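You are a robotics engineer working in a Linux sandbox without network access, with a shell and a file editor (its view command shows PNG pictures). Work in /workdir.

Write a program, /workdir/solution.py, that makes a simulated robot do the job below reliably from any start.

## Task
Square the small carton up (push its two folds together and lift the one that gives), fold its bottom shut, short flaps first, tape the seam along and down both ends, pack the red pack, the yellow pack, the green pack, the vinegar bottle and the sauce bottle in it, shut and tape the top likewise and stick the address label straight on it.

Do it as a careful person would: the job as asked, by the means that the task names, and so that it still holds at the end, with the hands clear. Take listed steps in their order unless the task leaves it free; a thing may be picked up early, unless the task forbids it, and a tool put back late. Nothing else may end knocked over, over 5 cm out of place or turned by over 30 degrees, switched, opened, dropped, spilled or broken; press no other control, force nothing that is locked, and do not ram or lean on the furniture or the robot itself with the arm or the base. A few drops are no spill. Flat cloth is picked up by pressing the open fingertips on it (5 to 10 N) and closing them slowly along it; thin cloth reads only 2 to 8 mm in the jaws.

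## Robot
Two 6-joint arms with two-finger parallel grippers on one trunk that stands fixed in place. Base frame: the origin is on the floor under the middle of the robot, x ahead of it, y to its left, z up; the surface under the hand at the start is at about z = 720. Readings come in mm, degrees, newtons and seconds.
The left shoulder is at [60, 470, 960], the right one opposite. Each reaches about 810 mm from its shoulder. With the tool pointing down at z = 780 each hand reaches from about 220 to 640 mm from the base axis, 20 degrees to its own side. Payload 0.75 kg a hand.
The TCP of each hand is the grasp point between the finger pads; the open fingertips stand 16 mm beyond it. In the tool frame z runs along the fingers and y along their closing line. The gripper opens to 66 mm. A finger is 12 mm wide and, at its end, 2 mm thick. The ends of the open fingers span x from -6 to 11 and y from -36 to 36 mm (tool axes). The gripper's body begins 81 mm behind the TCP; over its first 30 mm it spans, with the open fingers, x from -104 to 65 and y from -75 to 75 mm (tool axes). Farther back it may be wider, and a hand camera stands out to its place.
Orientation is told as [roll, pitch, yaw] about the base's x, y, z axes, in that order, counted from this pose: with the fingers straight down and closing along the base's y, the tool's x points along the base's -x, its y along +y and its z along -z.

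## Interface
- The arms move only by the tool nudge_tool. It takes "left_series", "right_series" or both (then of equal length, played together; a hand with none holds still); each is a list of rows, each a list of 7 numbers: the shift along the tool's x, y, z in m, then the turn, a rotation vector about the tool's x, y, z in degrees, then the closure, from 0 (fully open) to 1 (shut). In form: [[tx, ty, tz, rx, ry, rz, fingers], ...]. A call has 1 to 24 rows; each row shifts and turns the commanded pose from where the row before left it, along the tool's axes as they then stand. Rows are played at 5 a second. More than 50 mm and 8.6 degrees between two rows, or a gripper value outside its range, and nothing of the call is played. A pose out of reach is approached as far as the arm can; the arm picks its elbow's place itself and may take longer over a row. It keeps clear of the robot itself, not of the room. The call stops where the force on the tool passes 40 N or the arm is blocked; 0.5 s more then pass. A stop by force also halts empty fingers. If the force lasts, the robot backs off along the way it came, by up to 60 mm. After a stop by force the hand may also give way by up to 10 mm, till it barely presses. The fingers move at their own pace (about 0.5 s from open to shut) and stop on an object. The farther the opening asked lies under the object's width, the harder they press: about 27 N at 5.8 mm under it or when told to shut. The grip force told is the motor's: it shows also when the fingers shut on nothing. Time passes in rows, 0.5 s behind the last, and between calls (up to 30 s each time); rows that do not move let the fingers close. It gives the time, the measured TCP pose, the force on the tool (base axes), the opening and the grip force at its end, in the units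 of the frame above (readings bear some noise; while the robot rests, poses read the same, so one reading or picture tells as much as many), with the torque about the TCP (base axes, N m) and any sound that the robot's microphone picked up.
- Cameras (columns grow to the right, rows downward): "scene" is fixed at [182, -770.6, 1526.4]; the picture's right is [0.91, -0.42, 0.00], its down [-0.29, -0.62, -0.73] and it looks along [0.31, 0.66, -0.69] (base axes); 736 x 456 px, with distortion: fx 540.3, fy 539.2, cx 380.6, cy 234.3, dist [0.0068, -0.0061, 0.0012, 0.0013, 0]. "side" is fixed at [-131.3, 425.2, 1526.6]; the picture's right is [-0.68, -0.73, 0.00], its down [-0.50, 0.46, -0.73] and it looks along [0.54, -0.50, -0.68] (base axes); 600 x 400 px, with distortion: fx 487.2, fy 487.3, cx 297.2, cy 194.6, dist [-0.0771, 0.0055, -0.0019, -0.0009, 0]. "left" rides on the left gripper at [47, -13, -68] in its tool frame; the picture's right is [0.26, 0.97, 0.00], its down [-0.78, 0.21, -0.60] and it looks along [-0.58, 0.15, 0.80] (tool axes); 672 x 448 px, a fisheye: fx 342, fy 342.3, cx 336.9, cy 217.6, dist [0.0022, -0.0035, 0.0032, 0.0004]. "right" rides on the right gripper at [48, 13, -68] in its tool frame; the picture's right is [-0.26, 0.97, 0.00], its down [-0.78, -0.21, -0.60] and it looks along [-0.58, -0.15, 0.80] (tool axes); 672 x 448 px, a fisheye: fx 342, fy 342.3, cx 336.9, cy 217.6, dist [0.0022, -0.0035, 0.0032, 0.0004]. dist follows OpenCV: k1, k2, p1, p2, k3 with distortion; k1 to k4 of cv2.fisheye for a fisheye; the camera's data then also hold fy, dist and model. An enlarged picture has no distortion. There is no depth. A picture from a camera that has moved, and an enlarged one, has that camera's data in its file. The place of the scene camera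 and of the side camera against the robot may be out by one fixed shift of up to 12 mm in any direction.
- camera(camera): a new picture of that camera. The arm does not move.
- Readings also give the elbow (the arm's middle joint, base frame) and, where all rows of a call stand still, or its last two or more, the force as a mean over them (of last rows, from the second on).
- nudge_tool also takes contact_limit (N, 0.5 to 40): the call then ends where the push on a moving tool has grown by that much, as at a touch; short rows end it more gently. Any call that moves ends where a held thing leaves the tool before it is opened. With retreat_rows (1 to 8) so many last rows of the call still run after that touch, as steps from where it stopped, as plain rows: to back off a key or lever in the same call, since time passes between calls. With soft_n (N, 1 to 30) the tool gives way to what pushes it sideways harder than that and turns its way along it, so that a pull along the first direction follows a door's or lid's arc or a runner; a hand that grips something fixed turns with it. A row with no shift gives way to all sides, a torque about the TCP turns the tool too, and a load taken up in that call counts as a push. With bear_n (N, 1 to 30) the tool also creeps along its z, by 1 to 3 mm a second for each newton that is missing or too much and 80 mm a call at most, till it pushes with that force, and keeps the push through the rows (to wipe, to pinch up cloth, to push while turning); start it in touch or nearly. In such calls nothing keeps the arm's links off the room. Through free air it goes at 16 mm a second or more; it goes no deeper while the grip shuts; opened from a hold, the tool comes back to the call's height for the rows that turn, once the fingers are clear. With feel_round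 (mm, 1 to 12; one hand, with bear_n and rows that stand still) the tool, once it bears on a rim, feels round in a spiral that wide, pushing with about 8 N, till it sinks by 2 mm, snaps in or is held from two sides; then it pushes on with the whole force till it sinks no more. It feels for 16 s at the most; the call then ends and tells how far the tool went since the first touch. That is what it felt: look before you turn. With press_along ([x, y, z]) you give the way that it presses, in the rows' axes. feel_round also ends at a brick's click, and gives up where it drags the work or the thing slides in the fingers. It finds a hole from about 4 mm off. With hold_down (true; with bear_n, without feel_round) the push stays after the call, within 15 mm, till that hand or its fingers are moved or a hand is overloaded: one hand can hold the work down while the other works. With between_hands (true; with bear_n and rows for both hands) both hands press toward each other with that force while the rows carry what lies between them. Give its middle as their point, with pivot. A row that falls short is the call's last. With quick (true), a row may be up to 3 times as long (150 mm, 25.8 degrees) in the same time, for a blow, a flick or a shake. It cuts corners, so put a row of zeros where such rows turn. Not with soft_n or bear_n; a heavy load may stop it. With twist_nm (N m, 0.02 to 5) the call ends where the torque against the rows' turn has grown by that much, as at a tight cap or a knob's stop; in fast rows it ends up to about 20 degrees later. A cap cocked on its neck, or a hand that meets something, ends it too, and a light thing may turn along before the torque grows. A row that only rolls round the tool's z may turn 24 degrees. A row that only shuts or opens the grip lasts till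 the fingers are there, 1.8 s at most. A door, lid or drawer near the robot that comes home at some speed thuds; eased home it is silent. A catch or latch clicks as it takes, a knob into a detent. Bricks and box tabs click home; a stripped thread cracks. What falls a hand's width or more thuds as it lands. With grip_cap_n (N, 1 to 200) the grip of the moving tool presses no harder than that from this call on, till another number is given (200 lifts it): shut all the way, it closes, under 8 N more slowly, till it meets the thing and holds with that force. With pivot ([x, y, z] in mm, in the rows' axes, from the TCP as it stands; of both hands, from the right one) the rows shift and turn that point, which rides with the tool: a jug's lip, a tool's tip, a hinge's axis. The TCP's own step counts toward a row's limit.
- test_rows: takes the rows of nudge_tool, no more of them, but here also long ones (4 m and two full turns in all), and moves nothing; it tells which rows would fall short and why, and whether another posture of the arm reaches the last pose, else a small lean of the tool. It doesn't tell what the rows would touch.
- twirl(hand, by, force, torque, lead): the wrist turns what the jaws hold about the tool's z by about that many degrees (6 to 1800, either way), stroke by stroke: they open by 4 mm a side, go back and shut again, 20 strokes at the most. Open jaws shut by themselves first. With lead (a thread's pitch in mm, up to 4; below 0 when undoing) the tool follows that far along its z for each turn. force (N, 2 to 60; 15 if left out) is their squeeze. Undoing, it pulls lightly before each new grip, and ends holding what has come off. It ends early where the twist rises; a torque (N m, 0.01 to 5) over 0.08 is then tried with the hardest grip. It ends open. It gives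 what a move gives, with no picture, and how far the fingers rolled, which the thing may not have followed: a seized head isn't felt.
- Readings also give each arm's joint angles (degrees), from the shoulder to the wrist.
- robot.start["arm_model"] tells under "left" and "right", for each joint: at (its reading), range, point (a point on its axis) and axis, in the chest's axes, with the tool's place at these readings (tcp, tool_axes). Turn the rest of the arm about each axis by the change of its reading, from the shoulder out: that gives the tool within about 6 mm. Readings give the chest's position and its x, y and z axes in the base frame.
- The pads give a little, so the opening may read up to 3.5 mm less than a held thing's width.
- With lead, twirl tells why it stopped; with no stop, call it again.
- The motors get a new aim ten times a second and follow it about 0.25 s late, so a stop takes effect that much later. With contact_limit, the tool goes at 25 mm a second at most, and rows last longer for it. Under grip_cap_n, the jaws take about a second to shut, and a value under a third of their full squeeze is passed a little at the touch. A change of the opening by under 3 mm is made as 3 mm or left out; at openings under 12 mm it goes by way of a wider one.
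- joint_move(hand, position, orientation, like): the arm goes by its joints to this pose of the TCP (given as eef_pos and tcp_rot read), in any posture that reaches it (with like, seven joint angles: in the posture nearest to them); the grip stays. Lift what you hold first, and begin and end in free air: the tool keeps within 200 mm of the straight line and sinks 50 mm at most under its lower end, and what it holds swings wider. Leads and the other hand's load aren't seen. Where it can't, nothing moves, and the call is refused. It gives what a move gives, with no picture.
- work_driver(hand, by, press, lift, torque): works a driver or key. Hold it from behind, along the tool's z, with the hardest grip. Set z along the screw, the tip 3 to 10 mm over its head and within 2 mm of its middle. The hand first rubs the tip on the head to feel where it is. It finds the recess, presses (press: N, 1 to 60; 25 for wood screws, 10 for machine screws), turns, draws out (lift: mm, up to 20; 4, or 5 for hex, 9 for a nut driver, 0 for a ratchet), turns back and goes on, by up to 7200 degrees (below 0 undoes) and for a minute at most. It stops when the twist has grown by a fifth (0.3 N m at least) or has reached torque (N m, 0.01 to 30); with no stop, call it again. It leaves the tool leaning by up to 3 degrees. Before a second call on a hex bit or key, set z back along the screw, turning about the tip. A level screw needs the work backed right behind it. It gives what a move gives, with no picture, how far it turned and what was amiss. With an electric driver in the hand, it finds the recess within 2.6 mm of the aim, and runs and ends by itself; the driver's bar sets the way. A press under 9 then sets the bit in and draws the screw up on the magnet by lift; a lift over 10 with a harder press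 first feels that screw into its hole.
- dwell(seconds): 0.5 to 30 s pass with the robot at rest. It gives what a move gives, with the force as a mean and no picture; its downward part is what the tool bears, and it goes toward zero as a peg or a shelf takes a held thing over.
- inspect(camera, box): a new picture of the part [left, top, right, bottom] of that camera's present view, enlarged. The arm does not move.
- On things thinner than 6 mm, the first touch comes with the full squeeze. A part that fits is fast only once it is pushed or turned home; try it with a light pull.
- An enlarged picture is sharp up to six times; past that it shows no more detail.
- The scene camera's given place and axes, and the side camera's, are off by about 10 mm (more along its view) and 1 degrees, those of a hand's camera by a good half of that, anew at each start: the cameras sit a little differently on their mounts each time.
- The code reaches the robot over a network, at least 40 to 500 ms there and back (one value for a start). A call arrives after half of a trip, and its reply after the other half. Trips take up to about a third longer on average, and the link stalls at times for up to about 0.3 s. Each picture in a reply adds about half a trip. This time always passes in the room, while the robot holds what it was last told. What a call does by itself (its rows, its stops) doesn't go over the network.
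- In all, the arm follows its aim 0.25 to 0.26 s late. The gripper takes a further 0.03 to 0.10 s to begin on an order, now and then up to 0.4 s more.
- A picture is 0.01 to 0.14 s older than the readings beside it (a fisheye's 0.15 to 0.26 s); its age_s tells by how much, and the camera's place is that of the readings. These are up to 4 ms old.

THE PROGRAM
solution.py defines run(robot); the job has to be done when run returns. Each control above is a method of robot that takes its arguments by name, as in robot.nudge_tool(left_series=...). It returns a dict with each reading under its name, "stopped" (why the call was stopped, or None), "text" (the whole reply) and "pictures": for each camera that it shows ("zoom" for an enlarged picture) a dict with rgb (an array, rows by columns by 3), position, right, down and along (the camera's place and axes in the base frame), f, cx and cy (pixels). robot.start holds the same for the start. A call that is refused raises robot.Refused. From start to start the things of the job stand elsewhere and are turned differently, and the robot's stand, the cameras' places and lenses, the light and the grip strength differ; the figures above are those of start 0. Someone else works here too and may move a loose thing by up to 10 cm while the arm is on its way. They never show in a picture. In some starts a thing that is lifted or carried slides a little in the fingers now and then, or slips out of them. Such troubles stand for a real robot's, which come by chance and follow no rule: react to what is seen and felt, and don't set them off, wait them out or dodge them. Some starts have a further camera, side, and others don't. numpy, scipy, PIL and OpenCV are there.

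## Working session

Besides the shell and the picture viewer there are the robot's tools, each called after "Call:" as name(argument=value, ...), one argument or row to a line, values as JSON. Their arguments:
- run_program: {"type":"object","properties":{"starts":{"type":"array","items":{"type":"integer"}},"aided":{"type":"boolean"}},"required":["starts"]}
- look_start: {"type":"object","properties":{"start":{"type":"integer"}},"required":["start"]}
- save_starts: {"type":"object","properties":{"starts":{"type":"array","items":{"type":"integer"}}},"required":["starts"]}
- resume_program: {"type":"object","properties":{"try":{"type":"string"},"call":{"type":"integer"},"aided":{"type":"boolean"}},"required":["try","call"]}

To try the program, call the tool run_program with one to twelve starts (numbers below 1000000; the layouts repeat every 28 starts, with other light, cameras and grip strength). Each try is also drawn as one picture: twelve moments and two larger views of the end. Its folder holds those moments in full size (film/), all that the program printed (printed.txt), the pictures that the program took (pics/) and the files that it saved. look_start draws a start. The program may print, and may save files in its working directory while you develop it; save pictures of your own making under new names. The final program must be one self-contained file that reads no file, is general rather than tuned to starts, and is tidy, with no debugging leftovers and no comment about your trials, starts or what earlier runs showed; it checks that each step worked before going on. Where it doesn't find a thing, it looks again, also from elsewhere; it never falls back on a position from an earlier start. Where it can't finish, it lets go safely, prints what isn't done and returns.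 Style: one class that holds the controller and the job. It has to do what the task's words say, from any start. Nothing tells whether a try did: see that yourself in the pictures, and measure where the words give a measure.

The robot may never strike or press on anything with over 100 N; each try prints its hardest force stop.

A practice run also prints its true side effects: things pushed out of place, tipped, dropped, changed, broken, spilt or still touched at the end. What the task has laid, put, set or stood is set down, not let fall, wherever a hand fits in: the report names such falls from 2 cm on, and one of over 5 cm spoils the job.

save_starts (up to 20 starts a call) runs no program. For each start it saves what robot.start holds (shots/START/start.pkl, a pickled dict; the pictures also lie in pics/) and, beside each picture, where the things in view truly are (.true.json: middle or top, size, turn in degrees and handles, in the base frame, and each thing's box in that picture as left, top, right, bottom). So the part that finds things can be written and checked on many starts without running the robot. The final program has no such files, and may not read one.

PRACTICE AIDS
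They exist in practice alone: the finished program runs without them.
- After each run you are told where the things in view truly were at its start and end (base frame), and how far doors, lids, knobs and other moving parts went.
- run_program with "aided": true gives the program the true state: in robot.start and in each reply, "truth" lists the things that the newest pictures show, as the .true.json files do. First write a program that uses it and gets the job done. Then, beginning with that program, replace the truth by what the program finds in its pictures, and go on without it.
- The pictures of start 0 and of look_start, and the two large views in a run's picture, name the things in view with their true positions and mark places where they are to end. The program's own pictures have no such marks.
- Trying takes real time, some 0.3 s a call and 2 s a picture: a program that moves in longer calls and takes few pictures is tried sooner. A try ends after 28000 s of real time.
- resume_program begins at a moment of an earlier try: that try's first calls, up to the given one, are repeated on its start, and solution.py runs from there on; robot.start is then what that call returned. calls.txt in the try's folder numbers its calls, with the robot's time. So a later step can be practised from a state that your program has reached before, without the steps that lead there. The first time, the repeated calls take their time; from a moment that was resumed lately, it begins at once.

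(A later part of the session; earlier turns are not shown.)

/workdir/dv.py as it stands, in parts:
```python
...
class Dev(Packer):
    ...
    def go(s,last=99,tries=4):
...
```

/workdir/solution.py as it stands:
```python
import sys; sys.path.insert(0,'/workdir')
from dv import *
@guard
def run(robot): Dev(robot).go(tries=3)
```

```bash
cd /workdir && cat src/a_base.py src/b_const.py src/m_control.py src/m_square.py
```

```text
"""Squares up, tapes, packs and labels a small carton with two arms.

Lengths are in mm, angles in degrees, forces in N. A pose is a 4 x 4 matrix in
the base frame. The box frame has its origin in the middle of the four walls,
u along the seam (left end to right end), z up and w = z x u.
"""
import itertools

import cv2
import numpy as np
from scipy import ndimage
from scipy.spatial import ConvexHull
from scipy.spatial.transform import Rotation

X, Y, Z = np.eye(3)
HANDS = ('left', 'right')
SIDE = {'left': 1, 'right': -1}
TABLE = 720.0

# Arm: link lengths, joint ranges, and the servos' stiffness (N m/rad) and dead band.
UPPER_ARM, ELBOW_OFFSET, FOREARM, HAND = 300.0, 59.55, 300.0, 199.7
LOW = np.array([-175, -104, 2, -175, -105, -175.0])
HIGH = np.array([175, 70, 178, 175, 126, 175.0])
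STIFFNESS = np.array([81, 300, 320, 68, 100, 7.5])
DEAD_BAND = np.array([0.16, 0.64, 0.48, 0.22, 0.2, 0.22])
BACKLASH = 0.08
OPENING = 66.0
TIP = np.array([3, 0, 16.0])
END_TIP = np.array([-2, 0, 16.0])
NO_PUSH = (np.zeros(3), TIP)
NO_LOAD = (0.0, np.zeros(3))


class Trouble(Exception):
    """A step did not work."""


def unit(v):
    v = np.asarray(v, float)
    return v / np.linalg.norm(v, axis=-1, keepdims=True)


def length(v):
    return np.linalg.norm(v, axis=-1)


def limited(v, most):
    return v * min(1, most / max(length(v), 1e-9))


def sin(a):
    return np.sin(np.radians(a))


def cos(a):
    return np.cos(np.radians(a))


def tan(a):
    return np.tan(np.radians(a))


def atan(y, x):
    return np.degrees(np.arctan2(y, x))


def wrap(a, period=360):
    return (a + period / 2) % period - period / 2


def rot(axis, angle=1.0):
    """Rotation matrices about an axis, or from rotation vectors."""
    v = np.multiply.outer(angle, np.asarray(axis, float))
    return Rotation.from_rotvec(v.reshape(-1, 3), degrees=True).as_matrix().reshape(*v.shape, 3)


def rotvec(R):
    v = Rotation.from_matrix(R.reshape(-1, 3, 3)).as_rotvec(degrees=True)
    return v.reshape(R.shape[:-1])


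def pose(p=(0, 0, 0), R=np.eye(3)):
    p = np.asarray(p, float)
    T = np.zeros(np.broadcast_shapes(p.shape[:-1], R.shape[:-2]) + (4, 4))
    T[..., :3, :3], T[..., :3, 3], T[..., 3, 3] = R, p, 1
    return T


def level(x, y, z, yaw):
    return pose((x, y, z), rot(Z, yaw))


def yaw_of(T):
    return atan(T[1, 0], T[0, 0])


def inv(T):
    return np.linalg.inv(T)


def place(T, points):
    """Points of a frame (or of many frames) in the base frame."""
    points = np.asarray(points, float)
    shift = T[..., :3, 3] if points.ndim == 1 else T[..., None, :3, 3]
    return points @ np.swapaxes(T[..., :3, :3], -1, -2) + shift


def axes(z, x=None, y=None):
    """Rotation with the given z axis and its x or y as near as may be to the one given."""
    z = unit(z)
    y = unit(np.cross(z, x if y is None else np.cross(y, z)))
    return np.stack([np.cross(y, z), y, z], axis=-1)


def between(A, B, n):
    """n poses on the straight way from A to B, A left out."""
    k = np.arange(1, n + 1) / n
    return pose(A[:3, 3] + np.outer(k, B[:3, 3] - A[:3, 3]), A[:3, :3] @ rot(rotvec(A[:3, :3].T @ B[:3, :3]), k))


def gap(A, B):
    """Distance and angle between poses."""
    turn = np.swapaxes(A[..., :3, :3], -1, -2) @ B[..., :3, :3]
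    return length(A[..., :3, 3] - B[..., :3, 3]), length(rotvec(turn))


def chain(hand, q):
    """Joint points, joint axes and tool pose for joint angles of shape (..., 6)."""
    s, q = SIDE[hand], np.asarray(q, float)
    a = rot(-s * Z, q[..., 0])
    b = a @ rot(Y, q[..., 1])
    c = b @ rot(Y, q[..., 2] - 90)
    d = c @ rot(-s * X, q[..., 3])
    e = d @ rot(Y, q[..., 4])
    f = e @ rot(-s * X, q[..., 5])
    shoulder = np.broadcast_to([60.0, 470.0 * s, 960.0], q.shape[:-1] + (3,))
    elbow = shoulder + b @ [ELBOW_OFFSET, 0, UPPER_ARM]
    wrist = elbow + FOREARM * c[..., 0]
    points = np.stack([shoulder, shoulder, elbow, wrist, wrist, wrist], axis=-2)
    lines = np.stack([-s * a[..., 2], a[..., 1], a[..., 1], -s * c[..., 0], d[..., 1], -s * e[..., 0]], axis=-2)
    return points, lines, pose(wrist + HAND * f[..., 0], np.stack([-f[..., 2], f[..., 1], f[..., 0]], axis=-1))


def forward(hand, q):
    return chain(hand, q)[2]


def inverse(hand, T, bend=1):
    """Joint angles (elbow up; `bend` is the sign of the wrist's bend) for tool poses; NaN where out of reach."""
    s, upper = SIDE[hand], np.hypot(UPPER_ARM, ELBOW_OFFSET)
    v = place(T, [0, 0, -HAND]) - [60, 470 * s, 960]
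    swing, rise, d = atan(v[..., 1], v[..., 0]), atan(v[..., 2], length(v[..., :2])), length(v)
    far = d >= upper + FOREARM
    d = np.minimum(d, upper + FOREARM - 1e-6)
    up = rise + np.degrees(np.arccos(np.clip((upper ** 2 + d * d - FOREARM ** 2) / (2 * upper * d), -1, 1)))
    down = np.degrees(np.arccos(np.clip((FOREARM ** 2 + d * d - upper ** 2) / (2 * FOREARM * d), -1, 1))) - rise
    q2 = 90 - up - atan(ELBOW_OFFSET, UPPER_ARM)
    M = np.swapaxes(rot(Z, swing) @ rot(Y, down), -1, -2) @ T[..., :3, :3]
    q = np.stack([-s * swing, q2, 90 - q2 + down, -s * atan(bend * M[..., 1, 2], -bend * M[..., 2, 2]),
                  bend * np.degrees(np.arccos(np.clip(M[..., 0, 2], -1, 1))),
                  -s * atan(bend * M[..., 0, 1], -bend * M[..., 0, 0])], axis=-1)
    return np.where(far[..., None], np.nan, q)


def jacobian(hand, q, point=None):
    """Shift of a point on the tool (mm) and its turn, each per degree of the joints."""
    points, lines, T = chain(hand, q)
    point = T[..., :3, 3] if point is None else point
    shift = np.radians(np.cross(lines, point[..., None, :] - points))
    return np.swapaxes(np.concatenate([shift, lines], axis=-1), -1, -2)


def sag(hand, q):
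    """How far the joints give under the arm's own weight."""
    points, lines, T = chain(hand, q)
    wrist = points[..., 3, :]

    def torque(at):
        return np.cross(lines, at[..., None, :] - points)[..., 2] * -9.81e-3

    return (torque(wrist) * [0, 0, 0.277, 0, 0, 0]
            + torque(wrist + 100 * T[..., :3, 2]) * [0, 0.208, -0.101, 0.406, 0.246, 0]
            + torque(wrist - 30 * T[..., :3, 0]) * [0, 0, 0, 0, 0, 0.134])

# Pairs of postures (left, right) from which the table is surveyed and the arms are calibrated.
SURVEY = [((18, -10, 102, 13, 85, 18), (40, 25, 48, 18, 106, 45)),
          ((-39, -17, 132, 53, 86, 27), (73, 36, 52, -23, 113, 0)),
          ((28, 45, 35, 4, 113, 32), (23, 42, 46, 36, 88, 102)),
          ((65, 37, 64, -34, 114, -16), (28, -22, 142, 65, 39, 15)),
          ((61, 13, 82, 2, 67, -7), (49, -29, 128, -25, 68, 122)),
          ((45, 18, 72, 26, 74, 40), (-40, -10, 125, 35, 92, -5)),
          ((62, 49, 32, -15, 93, 127), (-17, 17, 84, 9, 87, -18)),
          ((26, 51, 43, 54, 74, 89), (7, 4, 92, 5, 88, 7))]
REST = np.array([25.0, -15, 100, 0, 95, 25])

# Outline of an open finger's end as its camera sees it (tool frame).
FINGER_OUTLINE = np.array([[[-9, 33.2, -19.4], [-2.4, 33.2, 13.6]], [[-1, 33.2, 15.6], [7.3, 33.2, 15.6]],
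                           [[8.7, 34.6, 13.6], [15.3, 48.8, -19.4]]])

PACKS = ('red pack', 'yellow pack', 'green pack')
BOTTLES = ('vinegar bottle', 'sauce bottle')
# Size of each thing's block, and its middle in the thing's frame.
SHAPES = {**{name: ((72, 35, 112), (0, 0, 56)) for name in PACKS},
          **{name: ((34, 34, 92), (0, 0, 46)) for name in BOTTLES},
          'tray': ((200, 250, 15), (0, 0, 7.5)), 'feeder': ((120, 118, 75), (0, 0, 37.5)),
          'label': ((100, 114, 4), (0, 0, 0)), 'gun': ((307, 125, 58), (0, 0, 29)),
          'flat carton': ((370, 286, 13), (0, 0, 6.5)), 'box': ((226, 156, 288), (0, 0, 0)),
          'card': ((200, 430, 40), (100, 0, 20)), 'card top': ((200, 430, 300), (160, 0, 150)),
          'far side': ((400, 2000, 300), (740, 0, 150))}

# The tape gun lies on its side; x runs from the handle to the roller.
ROLLER = np.array([140.5, -49.5, 29])
# The roller's way round the box, part by part: u, z, the handle's slope, and the push along u and z.
TAPE_WAY = {'show': [(175, 135, 82, 0, 0), (152, 100, 82, 0, 0)],
            'stick': [(150, 12, 82, 0, 0), (134, 12, 82, 0, 0), (124, 12, 82, -6, 0), (124, 14, 82, -8, 0),
                      (124, 18, 82, -10, 0), (124, 24, 82, -12, 0)],
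            'up': [(124, 56, 82, -8, 0), (124, 72, 82, -3, 0), (122, 88, 82, 0, 0), (98, 90, 82, 0, 0)],
            'along': [(97, 83, 82, 0, -7), (94, 83, 82, 0, -11), (67, 83, 81, 0, -11), (40, 83, 78, 0, -11)],
            'on': [(38, 83, 78, 0, -11), (5, 83, 67, 0, -11), (-30, 83, 56, 0, -11), (-62, 83, 47, 0, -10),
                   (-98, 83, 37, 0, -9), (-116, 83, 32, 0, -1), (-131, 70, 30, 0, 0)],
            'down': [(-128, 58, 30, 1, 0), (-124, 55, 30, 7, 0), (-124, 52, 30, 8, 0), (-124, 6, 30, 8, 0)],
            'cut': [(-124, 8, 38, 7, 0), (-124, 10, 46, 7, 0), (-124, 12, 52, 8, 0), (-125, 12, 58, 9, 0)],
            'off': [(-142, 14, 52, 0, 0), (-146, 70, 54, 0, 0), (-136, 116, 62, 0, 0)],
            'back': [(0, 130, 72, 0, 0), (120, 140, 80, 0, 0)]}
# How far the roller gives across the handle (mm/N) as the gun shifts between the pads.
GUN_GIVE = 1.6

# Where the goods stand in the box (u, w), their tilt as they are set down, and the right hand's grip on
# them (lean, offset). The gripper is nearly as long as the box and wider; so held, it clears the flaps.
STOWAGE = dict(zip(PACKS + BOTTLES, [(-53, -10, 9, 10, 27), (0, -10, 0, 10, 27), (53, -10, -9, 10, 27),
                                     (-21, 50, 0, 25, 0), (21, 50, 0, 25, 0)]))
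    def __init__(self, robot):
        self.robot = robot
        self.reply = robot.start
        self.heard = ''
        self.zero = {h: np.zeros(6) for h in HANDS}
        self.mount = {h: np.eye(4) for h in HANDS}
        self.gains = {h: np.ones(3) for h in HANDS}
        self.bias = {h: np.zeros(6) for h in HANDS}
        self.load = dict.fromkeys(HANDS, NO_LOAD)
        self.opening = {h: OPENING for h in HANDS}
        self.held = {h: np.zeros((0, 3)) for h in HANDS}
        self.things, self.shapes, self.taken = {}, dict(SHAPES), {}
        self.shear, self.flaps, self.rolls, self.folds, self.support = 0.0, np.zeros((2, 4)), [0], [], 0.0
        self.sunk, self.aside, self.silence, self.firmness = 0.0, 0.0, [0.0], 1.0
        self.seat, self.aim, self.surety, self.goal, self.sense, self.push = {}, {}, {}, {}, {}, {}
        for hand in HANDS:
            self.restart(hand)

    # ------------------------------------------------------------------ arms

    def read_pose(self, hand):
        turn = Rotation.from_euler('xyz', self.reply[hand + '_tcp_rot'], degrees=True).as_matrix()
        return pose(self.reply[hand + '_eef_pos'], turn * [-1, 1, -1])

    def joints(self, hand):
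        """True joint angles: the readings, sharpened by the pose reading, plus the zero errors."""
        q = np.delete(np.array(self.reply[hand + '_joint angles'], float), 2)
        T, read = forward(hand, q), self.read_pose(hand)
        miss = np.r_[read[:3, 3] - T[:3, 3], rotvec(read[:3, :3] @ T[:3, :3].T)]
        J = jacobian(hand, q)
        return q + np.linalg.solve(J.T @ J + 0.05 * np.eye(6), J.T @ miss) + self.zero[hand]

    def tool(self, hand):
        return forward(hand, self.joints(hand))

    def wanted(self, hand):
        return forward(hand, self.goal[hand])

    def restart(self, hand):
        """Takes the measured pose as the commanded one, as the robot does after a stop."""
        self.aim[hand] = self.read_pose(hand)
        self.surety[hand] = np.diag([1e-4] * 3 + [0.02] * 3)
        self.goal[hand] = self.joints(hand)
        self.sense[hand] = np.zeros(6)
        self.push[hand] = NO_PUSH

    def give(self, hand, q, force, point):
        """Joint offsets at which the soft joints exert a force at a point of the tool."""
        J = np.degrees(jacobian(hand, q, place(forward(hand, q), point))[..., :3, :]) / 1000
        return np.degrees(np.einsum('...ij,...i->...j', J, force) / STIFFNESS)

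    def shortfall(self, hand, directions):
        """The added force that would take out what the tool lags along some directions."""
        q, point, D = self.goal[hand], self.push[hand][1], np.atleast_2d(directions)
        lag = place(self.wanted(hand), point) - place(self.tool(hand), point)
        softness = D @ jacobian(hand, q, place(self.wanted(hand), point))[:3] @ self.give(hand, q, D, point).T
        return np.linalg.solve(softness, D @ lag) @ D

    def strength(self, hand, q, force, point):
        """How many times a force the arm can exert before its command lies too far beyond the tool."""
        beyond = np.einsum('...ij,...j->...i', jacobian(hand, q)[..., :3, :], self.give(hand, q, force, point))
        return 50 / np.maximum(length(beyond), 1e-3)

    def bearable(self, push):
        """Pushes scaled down alike to what the arms can exert."""
        share = min(1, *(self.strength(h, self.goal[h], *p) for h, p in push.items()))
        return {h: (share * force, point) for h, (force, point) in push.items()}

    def commands(self, hand, path, push, free):
        """Joint commands that make up for dead band, sag, load and the push along a path."""
        last, sense, senses = self.joints(hand) if free else self.goal[hand], self.sense[hand], []
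        for q in path:
            sense, last = np.clip(sense + (q - last) / 0.15, -1, 1), q
            senses.append(sense)
        k = np.arange(1, len(path) + 1)[:, None] / len(path)
        weight, middle = self.load[hand]
        before = self.give(hand, path, *self.push[hand])
        offset = before + k * (self.give(hand, path, *push) - before) + self.give(hand, path, weight * Z, middle)
        self.goal[hand], self.sense[hand], self.push[hand] = path[-1], sense, push
        return path + DEAD_BAND * senses - sag(hand, path) - self.bias[hand] - self.zero[hand] + offset

    def drive(self, paths, opening=None, push=None, free=False, **options):
        """Plays joint paths of equal length. Openings and pushes are reached at the end.

        In free air the arms learn their steady error.
        """
        opening, push, rows = opening or {}, self.bearable(push) if push else {}, {}
        aims, widths = {}, {}
        for hand, path in paths.items():
            path = np.array(path, float)
            if np.isnan(path).any():
                raise Trouble(f'a pose is out of the {hand} arm\'s reach')
            command = self.commands(hand, path, push.get(hand, self.push[hand]), free)
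            aims[hand] = np.concatenate([[self.aim[hand]], forward(hand, np.clip(command, LOW + 0.3, HIGH - 0.3))])
            widths[hand] = np.broadcast_to(opening.get(hand, self.opening[hand]), len(path))
        sizes = np.max([np.maximum(d / 49, a / 8.4) for T in aims.values() for d, a in [gap(T[:-1], T[1:])]], axis=0)
        parts = np.maximum(np.ceil(sizes), 1).astype(int)
        for hand, T in aims.items():
            T = aims[hand] = np.concatenate([T[:1]] + [between(a, b, n) for a, b, n in zip(T, T[1:], parts)])
            steps = inv(T[:-1]) @ T[1:]
            widths[hand] = np.repeat(widths[hand], parts)
            closure = np.clip(1 - widths[hand] / OPENING, 0, 1)
            rows[hand] = np.column_stack([steps[:, :3, 3] / 1000, rotvec(steps[:, :3, :3]), closure])
        for first in range(0, parts.sum(), 24):
            last = min(first + 24, parts.sum())
            self.take(self.robot.nudge_tool(**{h + '_series': r[first:last].tolist() for h, r in rows.items()},
                                            **options))
            for hand in paths:
                self.aim[hand], self.opening[hand] = aims[hand][last], widths[hand][last - 1]
            if self.reply['stopped'] or any('approached' in key for key in self.reply):
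                for hand in paths:
                    self.restart(hand)
                raise Trouble(f"a move ended early ({self.reply['stopped'] or 'out of reach'})")
        for hand in paths if free else ():
            self.learn(hand)

    def learn(self, hand):
        """Explains what a free arm misses its goal by: first as an error in the record of the commanded pose
        (rows are relative, so a wrong beginning stays), the rest as a steady error of each joint."""
        q = self.goal[hand]
        miss = self.joints(hand) - q
        if np.abs(miss).max() < 2.5 and abs(q[4]) > 12:
            effect = inv(jacobian(hand, q, np.zeros(3)))
            self.surety[hand] = 0.9 * self.surety[hand] + effect.T @ effect
            step = np.linalg.solve(self.surety[hand], effect.T @ (miss + self.bias[hand]))
            self.aim[hand] = pose(step[:3], rot(step[3:])) @ self.aim[hand]
            self.bias[hand] = self.bias[hand] + 0.4 * (miss - effect @ step)

    def take(self, reply):
        self.reply = reply
        self.heard += ''.join(line for line in reply['text'].split('\n') if line.startswith('heard'))

    def follow(self, poses, **options):
        """Plays tool poses, one row each."""
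        self.drive({h: inverse(h, np.array(T), np.sign(self.goal[h][4])) for h, T in poses.items()}, **options)

    def move(self, targets, step=30.0, rows=1, **options):
        """Moves the tools straight to their targets, at most `step` mm a row."""
        gaps = [gap(self.wanted(h), T) for h, T in targets.items()]
        rows = max(rows, *(int(np.ceil(max(d / step, a / 5.5))) for d, a in gaps))
        self.follow({h: between(self.wanted(h), T, rows) for h, T in targets.items()}, **options)

    def shift(self, shifts, **options):
        self.move({h: pose(v) @ self.wanted(h) for h, v in shifts.items()}, **options)

    def swing(self, postures, opening=None):
        """Moves the arms straight in joint space, through free air."""
        rows = 2
        for hand, q in postures.items():
            k, before = np.linspace(0, 1, 41), {h: self.goal[h] for h in postures}
            straight = np.flatnonzero(np.abs(before[hand][4] + k * (q[4] - before[hand][4]) - self.zero[hand][4]) < 11)
            if len(straight) and np.abs(q - before[hand]).max() > 0.1:
                first, last = k[max(straight[0] - 2, 0)], k[min(straight[-1] + 2, 40)]
                if first:
                    self.swing({h: a + first * (postures[h] - a) for h, a in before.items()})
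                self.leap(hand, before[hand] + last * (q - before[hand]))
                return self.swing(postures, opening)
            T = forward(hand, np.linspace(before[hand], q, 21))
            d, a = gap(T[:-1], T[1:])
            rows = max(rows, int(np.ceil(20 * max(d.max() / 38, a.max() / 6.8))))
        self.drive({h: np.linspace(self.goal[h], q, rows + 1)[1:] for h, q in postures.items()}, opening, free=True)

    def leap(self, hand, q):
        """Moves an arm by its joints: where the wrist is straight, a pose does not tell them where to go."""
        command = self.commands(hand, q[None], self.push[hand], True)[0]
        T = forward(hand, command)
        angles = Rotation.from_matrix(T[:3, :3] * [-1, 1, -1]).as_euler('xyz', degrees=True)
        self.take(self.robot.joint_move(hand=hand, position=T[:3, 3].tolist(), orientation=angles.tolist(),
                                        like=np.insert(command, 2, 0).tolist()))
        self.aim[hand] = T
        print('   leap',hand,self.robot.n,q,self.joints(hand)-q)  # dev
        if self.reply['stopped']:
            self.restart(hand)
            raise Trouble(f"a move ended early ({self.reply['stopped']})")
    # ------------------------------------------------------------------ squaring up

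    @staticmethod
    def fold_touch(hand, style, angle, out=0.0, up=0.0):
        """Fingertip and tool pose, in the flat carton's frame, on a fold when the walls stand at an angle.

        Only a fingertip's very edge can start a fold, since a flat face clamps its two layers. The left
        hand backs the lower layer with a corner, turned aside so that its other finger clears the rising wall.
        The style is the place along the folds, the left fold's travel, and which way round the hand is.
        """
        offset, travel, side = style
        angle = np.asarray(angle, float)
        zero = np.zeros(angle.shape)
        start = travel * np.interp(angle, [46, 60, 74, 90], [0, 0.27, 0.63, 1]) - 185
        if hand == 'left':
            turn, lean, back = (np.interp(angle, [0, 22, 45, 65, 90], v) for v in
                                ([55, 55, 78, 85, 85], [30, 30, 22, 15, 12], [0, 0, 14, 30, 48]))
            tip = np.array([-2, -33.0 * side, 16])
            R = rot(Y, -back) @ rot(Z, side * turn) @ rot(Y, -lean) @ axes(-Z, y=X * side)
            point = [start - out, offset + zero, 1 + 15 * sin(back) + np.interp(angle, [34, 46], [0, 2]) + up]
        else:
            lean, tip = np.interp(angle, [0, 20, 60, 90], [10, 14, 14, 8]), np.array([3, 33.0 * side, 16])
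            R = rot(Y, lean) @ axes(-Z, y=X * side)
            point = [start + 220 + 150 * cos(angle) + out, offset + zero, 3.7 + 150 * sin(angle) + up]
        return tip, touching(np.stack(point, axis=-1), R, tip)

    def plan_squaring(self, force):
        """Where the flat carton has to lie, and how to touch its folds, for both hands to fit and push with a force."""
        flat, blocks = self.things['flat carton'], self.obstacles('flat carton', 'table')
        moves = np.array(list(itertools.product(range(-80, 51, 10), range(-80, 61, 20), range(-24, 25, 6))))
        places = flat @ pose(moves * [1, 1, 0], rot(Z, moves[:, 2]))
        halfway = flat @ pose(moves * [0.5, 0.5, 0], rot(Z, moves[:, 2] / 2))
        rim = block_points((-185, 185), (-143, 143), (5, 6), 20)
        free = np.minimum(distance(place(places, rim), blocks), distance(place(halfway, rim), blocks) + 6)
        effort = length(moves * [1, 1, 3]) / 25 + 6 * moves.any(1)
        angles, out, up = np.array([(2, 8, 80), (2, 8, 0), (22, 0, 0), (46, 0, 0), (65, 0, 0), (90, 0, 0), (135, 0, 0)]).T
        best = (-np.inf,)
        for travel, offset in itertools.product((150, 110), (0, -25, 25, -45, 45)):
            cost = effort + abs(offset) / 12 + (150 - travel) / 40
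            worth = np.flatnonzero(((free > 8) & (20 - cost > best[0])) | ~moves.any(1))
            room = distance(place(places[worth], along([[(travel - 295, w, 106) for w in (-143, 143)]], 20)[0]), blocks)
            sides = {}
            for hand in HANDS:
                tips, paths = zip(*[self.fold_touch(hand, (offset, travel, side), angles, out, up) for side in (1, -1)])
                scores = ease(hand, places[worth, None, None] @ paths, hand_points(OPENING, 8), blocks)
                room, sides[hand] = np.minimum(room, scores.max(1)), 1 - 2 * scores.argmax(1)
                q = np.nan_to_num(inverse(hand, places[worth] @ paths[0][1]))
                room = np.minimum(room, 20 + 4 * (self.strength(hand, q, places[worth, :3, 0], TIP) - force))
                room = np.minimum(room, self.inland(place(places[worth] @ paths[0][1], tips[0])))
            for k, score in enumerate(np.minimum(room, 20) + 3 * np.minimum(room - 2, 0) - cost[worth]):
                if score > best[0]:
                    best = (score, room[k], places[worth[k]], {h: (offset, travel, int(sides[h][k])) for h in HANDS})
        return best[1:]

    def slide_carton(self, target):
        """Presses on the flat carton with both hands and draws it to another place."""
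        flat, blocks = self.things['flat carton'], self.obstacles('flat carton', 'table')
        way = np.concatenate([[pose(50 * Z) @ flat, flat], between(flat, target, 12), [pose(50 * Z) @ target]])
        paths = {}
        for hand in HANDS:
            s = SIDE[hand]
            presses = [touching((-s * u, w, 10), axes(-Z + s * X * tan(lean), y=Y * flip), TIP) for lean in (0, 18, 32)
                       for u, w in ((100, 0), (130, -30), (70, -30), (130, -90)) for flip in (1, -1)]
            options = way @ np.array(presses)[:, None]
            paths[hand] = options[np.minimum(ease(hand, options, hand_points(OPENING, 8), blocks), 25).argmax()]
        self.hover('flat carton', {h: inv(flat) @ paths[h][0] for h in HANDS}, OPENING)
        if gap(flat, self.things['flat carton'])[0] > 8:
            return
        self.move({h: pose(16 * Z) @ paths[h][1] for h in HANDS}, step=15, free=True)
        self.touch_down(*HANDS)
        paths = {h: pose((self.tool(h) - path[1])[2, 3] * Z) @ path for h, path in paths.items()}
        self.move({h: paths[h][1] for h in HANDS}, rows=3, push={h: (-9 * Z, TIP) for h in HANDS})
        drag = {h: 5 * unit(paths[h][-2, :3, 3] - paths[h][1, :3, 3]) for h in HANDS}
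        self.follow({h: paths[h][2:5] for h in HANDS}, push={h: (drag[h] - 9 * Z, TIP) for h in HANDS})
        self.follow({h: paths[h][5:-1] for h in HANDS})
        self.move({h: paths[h][-2] for h in HANDS}, rows=2, push={h: (-6 * Z, TIP) for h in HANDS})
        self.move({h: paths[h][-1] for h in HANDS}, step=12, push={h: NO_PUSH for h in HANDS})
        self.things['flat carton'] = target

    def open_sleeve(self, styles, height):
        """Pushes the folds together, lifts the right one and works the creases. False if it stays flat."""
        above = {h: self.fold_touch(h, styles[h], 2, 8, 80)[1] for h in HANDS}
        flat = self.hover('flat carton', above, OPENING)
        u, tips, level_of = flat[:3, 0], {h: self.fold_touch(h, styles[h], 0)[0] for h in HANDS}, {}

        def at(angle, out=0.0, up=0.0, hands=HANDS):
            return {h: flat @ self.fold_touch(h, styles[h], angle, out, up + level_of.get(h, 0))[1] for h in hands}

        def squeeze(force, down=3.5):
            return {h: (force * SIDE[h] * u - down * Z * (h == 'left'), tips[h]) for h in HANDS}

        def tip(hand):
            return place(inv(flat) @ self.tool(hand), tips[hand])

        def off_height(angle):
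            return (self.tool('right') - at(angle)['right'])[2, 3]

        self.settle(at(2, 8, 25))
        self.settle({**at(2, 8, 15, ['left']), **at(2, 8, 7, ['right'])})
        self.touch_down(*HANDS)
        level_of, trim = {'left': tip('left')[2] - 1, 'right': tip('right')[2] + height}, -0.5
        flat = flat @ pose((tip('left')[0] + 185, 0, 0))
        self.move({**at(2, hands=['left']), **at(2, 18, 5, ['right'])}, rows=2, push={'left': (-3 * Z, tips['left'])})
        self.settle(at(2, 18, trim, ['right']), tolerance=0.7)
        for out, force in ((14, 0), (10, 0), (6, 0), (2, 0), (0, 1.5), (0, 4), (0, 10)):
            self.move({**at(2, hands=['left']), **at(2, out, trim, ['right'])}, rows=2, push=squeeze(force))
            trim -= np.clip(0.7 * off_height(2), -1.2, 1.2) * (force < 3)
            self.note(('in', out, force, '%.1f %.1f'%(off_height(2),trim)))  # dev
        level_of['right'] += trim
        self.move(at(8), rows=4)
        self.move(at(8), rows=4, push=squeeze(26))
        self.note(8)  # dev
        for angle, force in ((15, 26), (24, 22), (34, 15)):
            self.move(at(angle), rows=5, push=squeeze(force))
            self.note(angle)  # dev
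            if not -15 < length(tip('right') - tip('left')) - 220 - 150 * cos(angle) < 15:
                self.move(at(4, 8, 60), rows=8, step=8, push={h: NO_PUSH for h in HANDS})
                return False
        for angle, force in ((46, 9), (60, 5), (74, 3), (88, 2)):
            self.move(at(angle), rows=5, step=8, push=squeeze(force, 0))
            self.note(angle)  # dev
        self.move(at(88, 0, -4, ['right']), rows=4, push={'right': (-2 * u - 8 * Z, tips['right'])})
        self.note('pressed')  # dev
        self.move(at(88, 14, 0, ['left']), step=4, push={'left': NO_PUSH})
        self.note('left out')  # dev
        self.move(at(88, 28, 20, ['left']), step=12)
        self.move(at(60, 10, 190, ['left']))
        self.move(at(60, 60, 230, ['left']))
        self.follow(at(np.linspace(92, 137, 14), 0, -4, ['right']), push={'right': (-u - 4 * Z, tips['right'])})
        self.note(135)  # dev
        self.take(self.robot.dwell(seconds=9))
        self.follow(at(np.arange(135, 89, -5), 5, 4, ['right']), push={'right': NO_PUSH})
        self.move(at(90, 22, 14, ['right']), step=10)
        self.move(at(90, 22, 70, ['right']))
        del self.things['flat carton']
        self.things['box'] = flat @ pose((styles['left'][1] - 75, 0, 76.6), rot(X, -90))
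        return True

    def square_up(self):
        if 'flat carton' in self.things:
            self.open_flat_carton()
        self.look_for('box', *HANDS)
        if self.support < 0.2 or abs(self.shear) > 20:
            raise Trouble('the carton has sprung back')

    def open_flat_carton(self):
        """Draws the flat carton to where both hands reach its folds, and opens it, if need be with a changed touch."""
        for height, force in ((0, 20), (-1, 23), (0.7, 25), (-1.5, 25)):
            for _ in range(4):
                _, place_for_it, styles = self.plan_squaring(force)
                print('plan',round(_),place_for_it[:2,3],round(yaw_of(place_for_it)),styles)  # dev
                if np.allclose(place_for_it, self.things['flat carton']):
                    break
                self.slide_carton(place_for_it)
                self.look_for('flat carton', *HANDS)
            else:
                raise Trouble('the flat carton does not slide')
            if self.open_sleeve(styles, height):
                return
            self.look_for('flat carton', *HANDS)
        raise Trouble('the carton stays flat')
```

```bash
cd /workdir && tools/sol <<'E'
@guard
def run(robot): Dev(robot).go(last=2, tries=3)
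E
tail -4 solution.py; cat dv.py
```

```text
import sys; sys.path.insert(0,'/workdir')
from dv import *
@guard
def run(robot): Dev(robot).go(last=2, tries=3)
"""Dev harness around job.Packer (not part of the final program)."""
import sys,pickle,os,time,traceback
import numpy as np
np.set_printoptions(precision=1,suppress=True,linewidth=170)
import job
from job import *
def tolog(): sys.stdout=open('log.txt','w',buffering=1)
class Spy:
    """wraps the robot: counts calls, keeps truths"""
    def __init__(s,robot,n=0):
        s.r=robot; s.start=robot.start; s.Refused=robot.Refused; s.T={}; s.n=n; s.note(robot.start)
    def note(s,r):
        s.last=r
        for t in r.get('truth',[]): s.T[t['name']]=t
    def __getattr__(s,k):
        f=getattr(s.r,k)
        def g(**a):
            r=f(**a); s.n+=1; s.note(r)
            if r.get('stopped'): print('   STOP',s.n,r['stopped'][:140])
            for key in r:
                if 'approached' in key: print('   SHORT',s.n,key,r[key])
            return r
        return g
def lv(t,z=TABLE): return level(t['centre'][0],t['centre'][1],z,t['yaw'])
def room(G):
    E=level(G[0,3]-213,G[1,3],TABLE,6.7); C=E@pose((392,235,0))
    return {'far side':E@pose((0,-G[1,3],0)),'card':C,'card top':C}
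def world(T):
    W={'flat carton':lv(T['small carton'])@pose((75,0,0))}
    for n in PACKS+BOTTLES: W[n]=lv(T[n],726)
    W['tray']=lv(T['yellow pack'])@pose((40,0,0)); W['label']=lv(T['address label'],795); W['feeder']=lv(T['address label'])@pose((0,28,0))
    W['gun']=lv(T['red tape gun']) if 'red tape gun' in T else level(W['feeder'][0,3]+20,W['feeder'][1,3]-160,TABLE,12)
    return {**W,**room(W['gun'])}
def world_of(k,T):
    import glob
    F=[f for f in sorted(glob.glob('/workdir/runs/1*_start*/s1.pkl')+glob.glob('/workdir/runs/093_start*/s1.pkl')) if int(f.split('start')[1].split('/')[0])%28==k]
    if F: return pickle.load(open(F[-1],'rb'))['things']
    W=world(T); x=pickle.load(open('/workdir/rooms_raw.pkl','rb'))[k]['far side'][0,3]+5; y=W['gun'][1,3]
    if k==16: x=300
    W['gun']=level(x+215-.115*y,y,TABLE,12); W['far side']=level(x,0,TABLE,6.5); W['card']=W['card top']=level(x+400-.115*(y+245),y+245,TABLE,6); return W
MOCK=bool(os.environ.get('MOCK'))
TRUE={'flat carton':'small carton','box':'small carton','gun':'red tape gun','label':'address label'}
class Dev(Packer):
    def __init__(s,robot,state=None):
        s.V=[]; s.sounds=[]; s.heard=''; s.sunk=0.; s.first=0; s.quiet=False
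        Packer.__init__(s,Spy(robot))
        if state:
            d=pickle.load(open(state,'rb')); s.robot.T={**d.pop('_T'),**s.robot.T}; s.robot.n=d.pop('_n'); s.__dict__.update(d)
            if MOCK: s.robot.r.aim=dict(s.aim)
    def save(s,name):
        d={k:v for k,v in s.__dict__.items() if k not in('robot','V') and not callable(v)}; d['reply']={k:v for k,v in s.reply.items() if k not in('pictures','truth')}
        pickle.dump(dict(d,_T=s.robot.T,_n=s.robot.n),open(name+'.pkl','wb')); pickle.dump(s.V,open('views.pkl','wb'))
    def take(s,r):
        Packer.take(s,r); s.sounds+=[line for line in r['text'].split('\n') if line.startswith('heard')]
    def carton(s):
        T={t['name']:t for t in s.robot.last.get('truth',[])}; sh=lambda n:''.join(w[0] for w in n.split()[2:])
        c=T.get('small carton'); return ' '.join(f"{sh(n)}:{t['now']:.0f}" for n,t in sorted(T.items()) if 'now' in t and 'carton' in n and abs(t['now'])>.5 and sh(n)!='bw')+(f" c{[int(x) for x in c['centre']]} {c['yaw']:.0f} {c['tilt']}" if c else '')
    def note(s,tag,hands=HANDS,frame=None):
        if MOCK: return
        F=frame if frame is not None else s.things.get('box',s.things.get('flat carton',np.eye(4))); R=F[:3,:3].T
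        print('     ',s.robot.n,tag,*[f"{h[0]} e{R@(s.tool(h)-s.wanted(h))[:3,3]} F{(R@s.reply[h+'_force']).round().astype(int)}" for h in hands],'|',s.carton(),*s.sounds); s.sounds=[]
    def gunnote(s,tag,box,grip):
        if MOCK: return
        t=s.tool('right'); R=box[:3,:3].T
        print('     ',s.robot.n,*(tag if isinstance(tag,tuple) else [tag]),"roller",place(inv(box)@t@inv(grip),ROLLER),'F',(R@s.reply['right_force']).round().astype(int),'w',s.reply['right_width'],'|',s.carton()[-22:],*s.sounds); s.sounds=[]
    def view_of(s,hand,pic):
        v=Packer.view_of(s,hand,pic); v['n']=s.robot.n
        if not MOCK: s.V.append(dict({k:x for k,x in v.items() if k not in('rgb','image')},gains=s.gains[hand],things=dict(s.things),flaps=s.flaps.copy(),shear=s.shear,taken=dict(s.taken),shapes=dict(s.shapes),truth={t['name']:t for t in s.robot.last.get('truth',[])},step=s.first))
        return v
    def survey(s):
        if MOCK:
            s.swing({h:np.array(q,float) for h,q in zip(HANDS,SURVEY[-1])}); s.things=world_of(s.robot.r.k,s.robot.T)
            s.seat={h:pose([47,-13*SIDE[h],-68],axes([-.58,.15*SIDE[h],.8],x=np.array([.26*SIDE[h],.97,0]))) for h in HANDS}; return
        s.side='side' in s.robot.start['pictures']; Packer.survey(s); print('zero',*[s.zero[h] for h in HANDS])
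    def calibrate(s,V):
        n=Packer.calibrate(s,V); s.V[-len(V):]=[dict(o,**{k:v[k] for k in('pose','tool','joints')}) for o,v in zip(s.V[-len(V):],V)]; print('agreeing',n); return n
    def fit(s,name,views,guess,slack,spread=None):
        if MOCK: return guess,np.zeros(9),1.
        r=Packer.fit(s,name,views,guess,slack,spread); s.lastviews=[v['n'] for v in views]; return r
    def find(s,name,*a):
        if MOCK: s.support=1
        return True if MOCK else Packer.find(s,name,*a)
    def roll_tape(s,box,way,until=None):
        r=Packer.roll_tape(s,box,way,until)
        if MOCK: s.silence=[0]
        return MOCK or r
    def touch_down(s,*h):
        if not MOCK: return Packer.touch_down(s,*h)
        s.shift(dict.fromkeys(h,-18*Z))
    def has_lost(s,h): return False if MOCK else Packer.has_lost(s,h)
    def is_taped(s): return True if MOCK else Packer.is_taped(s)
    def tapenote(s,facing,box,way):
        if facing and way[0][0]==way[1][0]:
            m=np.fmax.reduce(likeness(seen_at(facing,place(box,[(way[0][0],0,z) for z in range(66,-10,-4)])),'tape')); print('   tail',[v['n'] for v in facing],''.join('?' if np.isnan(x) else str(min(9,int(x*10))) for x in m))
    def adopt(s,name,T,ch,sup):
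        if MOCK: return True
        old=s.things.get(name); ok=Packer.adopt(s,name,T,ch,sup); t=s.robot.T.get(TRUE.get(name,name)); out=f"   {'saw' if ok else 'MISS'} {name} {s.lastviews[-3:]} {sup:.2f} at {T[:3,3].round().astype(int)} {yaw_of(T):.0f}"
        if old is not None: out+=f" moved {(T-old)[:3,3]} {wrap(yaw_of(T)-yaw_of(old),180):.1f}"
        if t:
            c=place(T,{'box':(0,75,0),'flat carton':(-75,0,2)}.get(name,s.shapes[name][1])); out+=f" err {c-t['centre']} {0 if name in BOTTLES else wrap(yaw_of(T)-t['yaw'],180):.1f}"
        if name=='box': out+=f" sh {s.shear:.0f} {s.flaps.ravel().round().astype(int)} | {s.carton().split(' c[')[0]}"
        print(out,*s.sounds); s.sounds=[]; return ok
    def seize(s,hand,name,grip,points,widths): Packer.seize(s,hand,name,grip,points,(0,99) if MOCK else widths)
    def inhand(s,hand):
        if not MOCK and s.taken[hand][0]!='gun': s.photos(hand); print('   inhand',s.robot.n,s.reply[hand+'_width'])
    def packed_check(s,name):
        if MOCK: return
        v=s.photos('right'); T,_,sup=s.fit(name,v,s.things[name],0,(5,5,3,0,6,4)); t=s.robot.T.get(name)
        print('   packed',name,s.robot.n,'%.2f'%sup,(inv(s.things[name])@T)[:3,3],'true',place(inv(s.frame('box')),t['centre']),t['tilt'])
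    def see(s,tag,at):
        if not MOCK and tag in('hover','out','free'): s.photos('right')
        s.lab(tag,at,HANDS)
    def lab(p,tag,F,hands=('right',)):
        if MOCK: return
        if tag=='off': p.photos('right')
        t={t['name']:t for t in p.robot.last.get('truth',[])}.get('address label')
        print('     ',p.robot.n,tag,*([place(inv(F),t['centre']),'yaw',round(wrap(t['yaw']-yaw_of(F))),'tilt',t['tilt'],t['foot_top_z']] if t else []),*[f"{h[0]} e{F[:3,:3].T@(p.tool(h)-p.wanted(h))[:3,3]} w{p.reply[h+'_width']}" for h in hands],*p.sounds); p.sounds=[]
    def open_sleeve(s,st,h):
        if MOCK:
            F=s.things['flat carton']; o=s.tool; s.tool=s.wanted
            try: return Packer.open_sleeve(s,st,h)
            finally: del s.tool
        return Packer.open_sleeve(s,st,h)
    def go(s,last=99,tries=4):
        S=s.steps()
        while s.first<min(last,len(S)):
            title,step,needs=S[s.first]; print(f'== {s.first} {title} call {s.robot.n} t {s.reply["t"]:.0f} cpu {time.process_time():.0f}'); s.save(f's{s.first}'); left=[tries]
            def counted():
                left[0]-=1
                try: step()
                except Trouble as e:
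                    print('   at call',s.robot.n,'in',' < '.join(f.name for f in traceback.extract_tb(e.__traceback__)[:0:-1]))
                    if left[0]<=0: print('GIVEN UP',title,e); raise SystemExit
                    raise
            try: ok=s.attempt(title,counted,needs)
            except SystemExit: ok=False
            if not ok: print('FAILED',title); s.save('sx'); return
            s.first+=1
        print(f'== end call {s.robot.n} t {s.reply["t"]:.0f} cpu {time.process_time():.0f}'); s.save(f's{s.first}')
def guard(f):
    def run(robot):
        if not MOCK: tolog()
        try: f(robot)
        except Exception: traceback.print_exc(file=sys.stdout)
    return run
def fixedpix(pic,P):
    d=np.array(P,float)-pic['position']; z=d@pic['along']; return np.array([pic['cx']+pic['f']*(d@pic['right'])/z,pic['cy']+pic['f']*(d@pic['down'])/z]),z
def zoomat(p,cam,P,r):
    if MOCK: return
    pic=p.__dict__.setdefault('cams',{}).get(cam)
    if pic is None: pic=p.cams[cam]=p.robot.camera(camera=cam)['pictures'][cam]
    (x,y),z=fixedpix(pic,P); k=r*pic['f']/z; H,W=pic['rgb'].shape[:2]
    p.robot.inspect(camera=cam,box=[int(max(0,x-k*1.3)),int(max(0,y-k)),int(min(W,x+k*1.3)),int(min(H,y+k))])
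```

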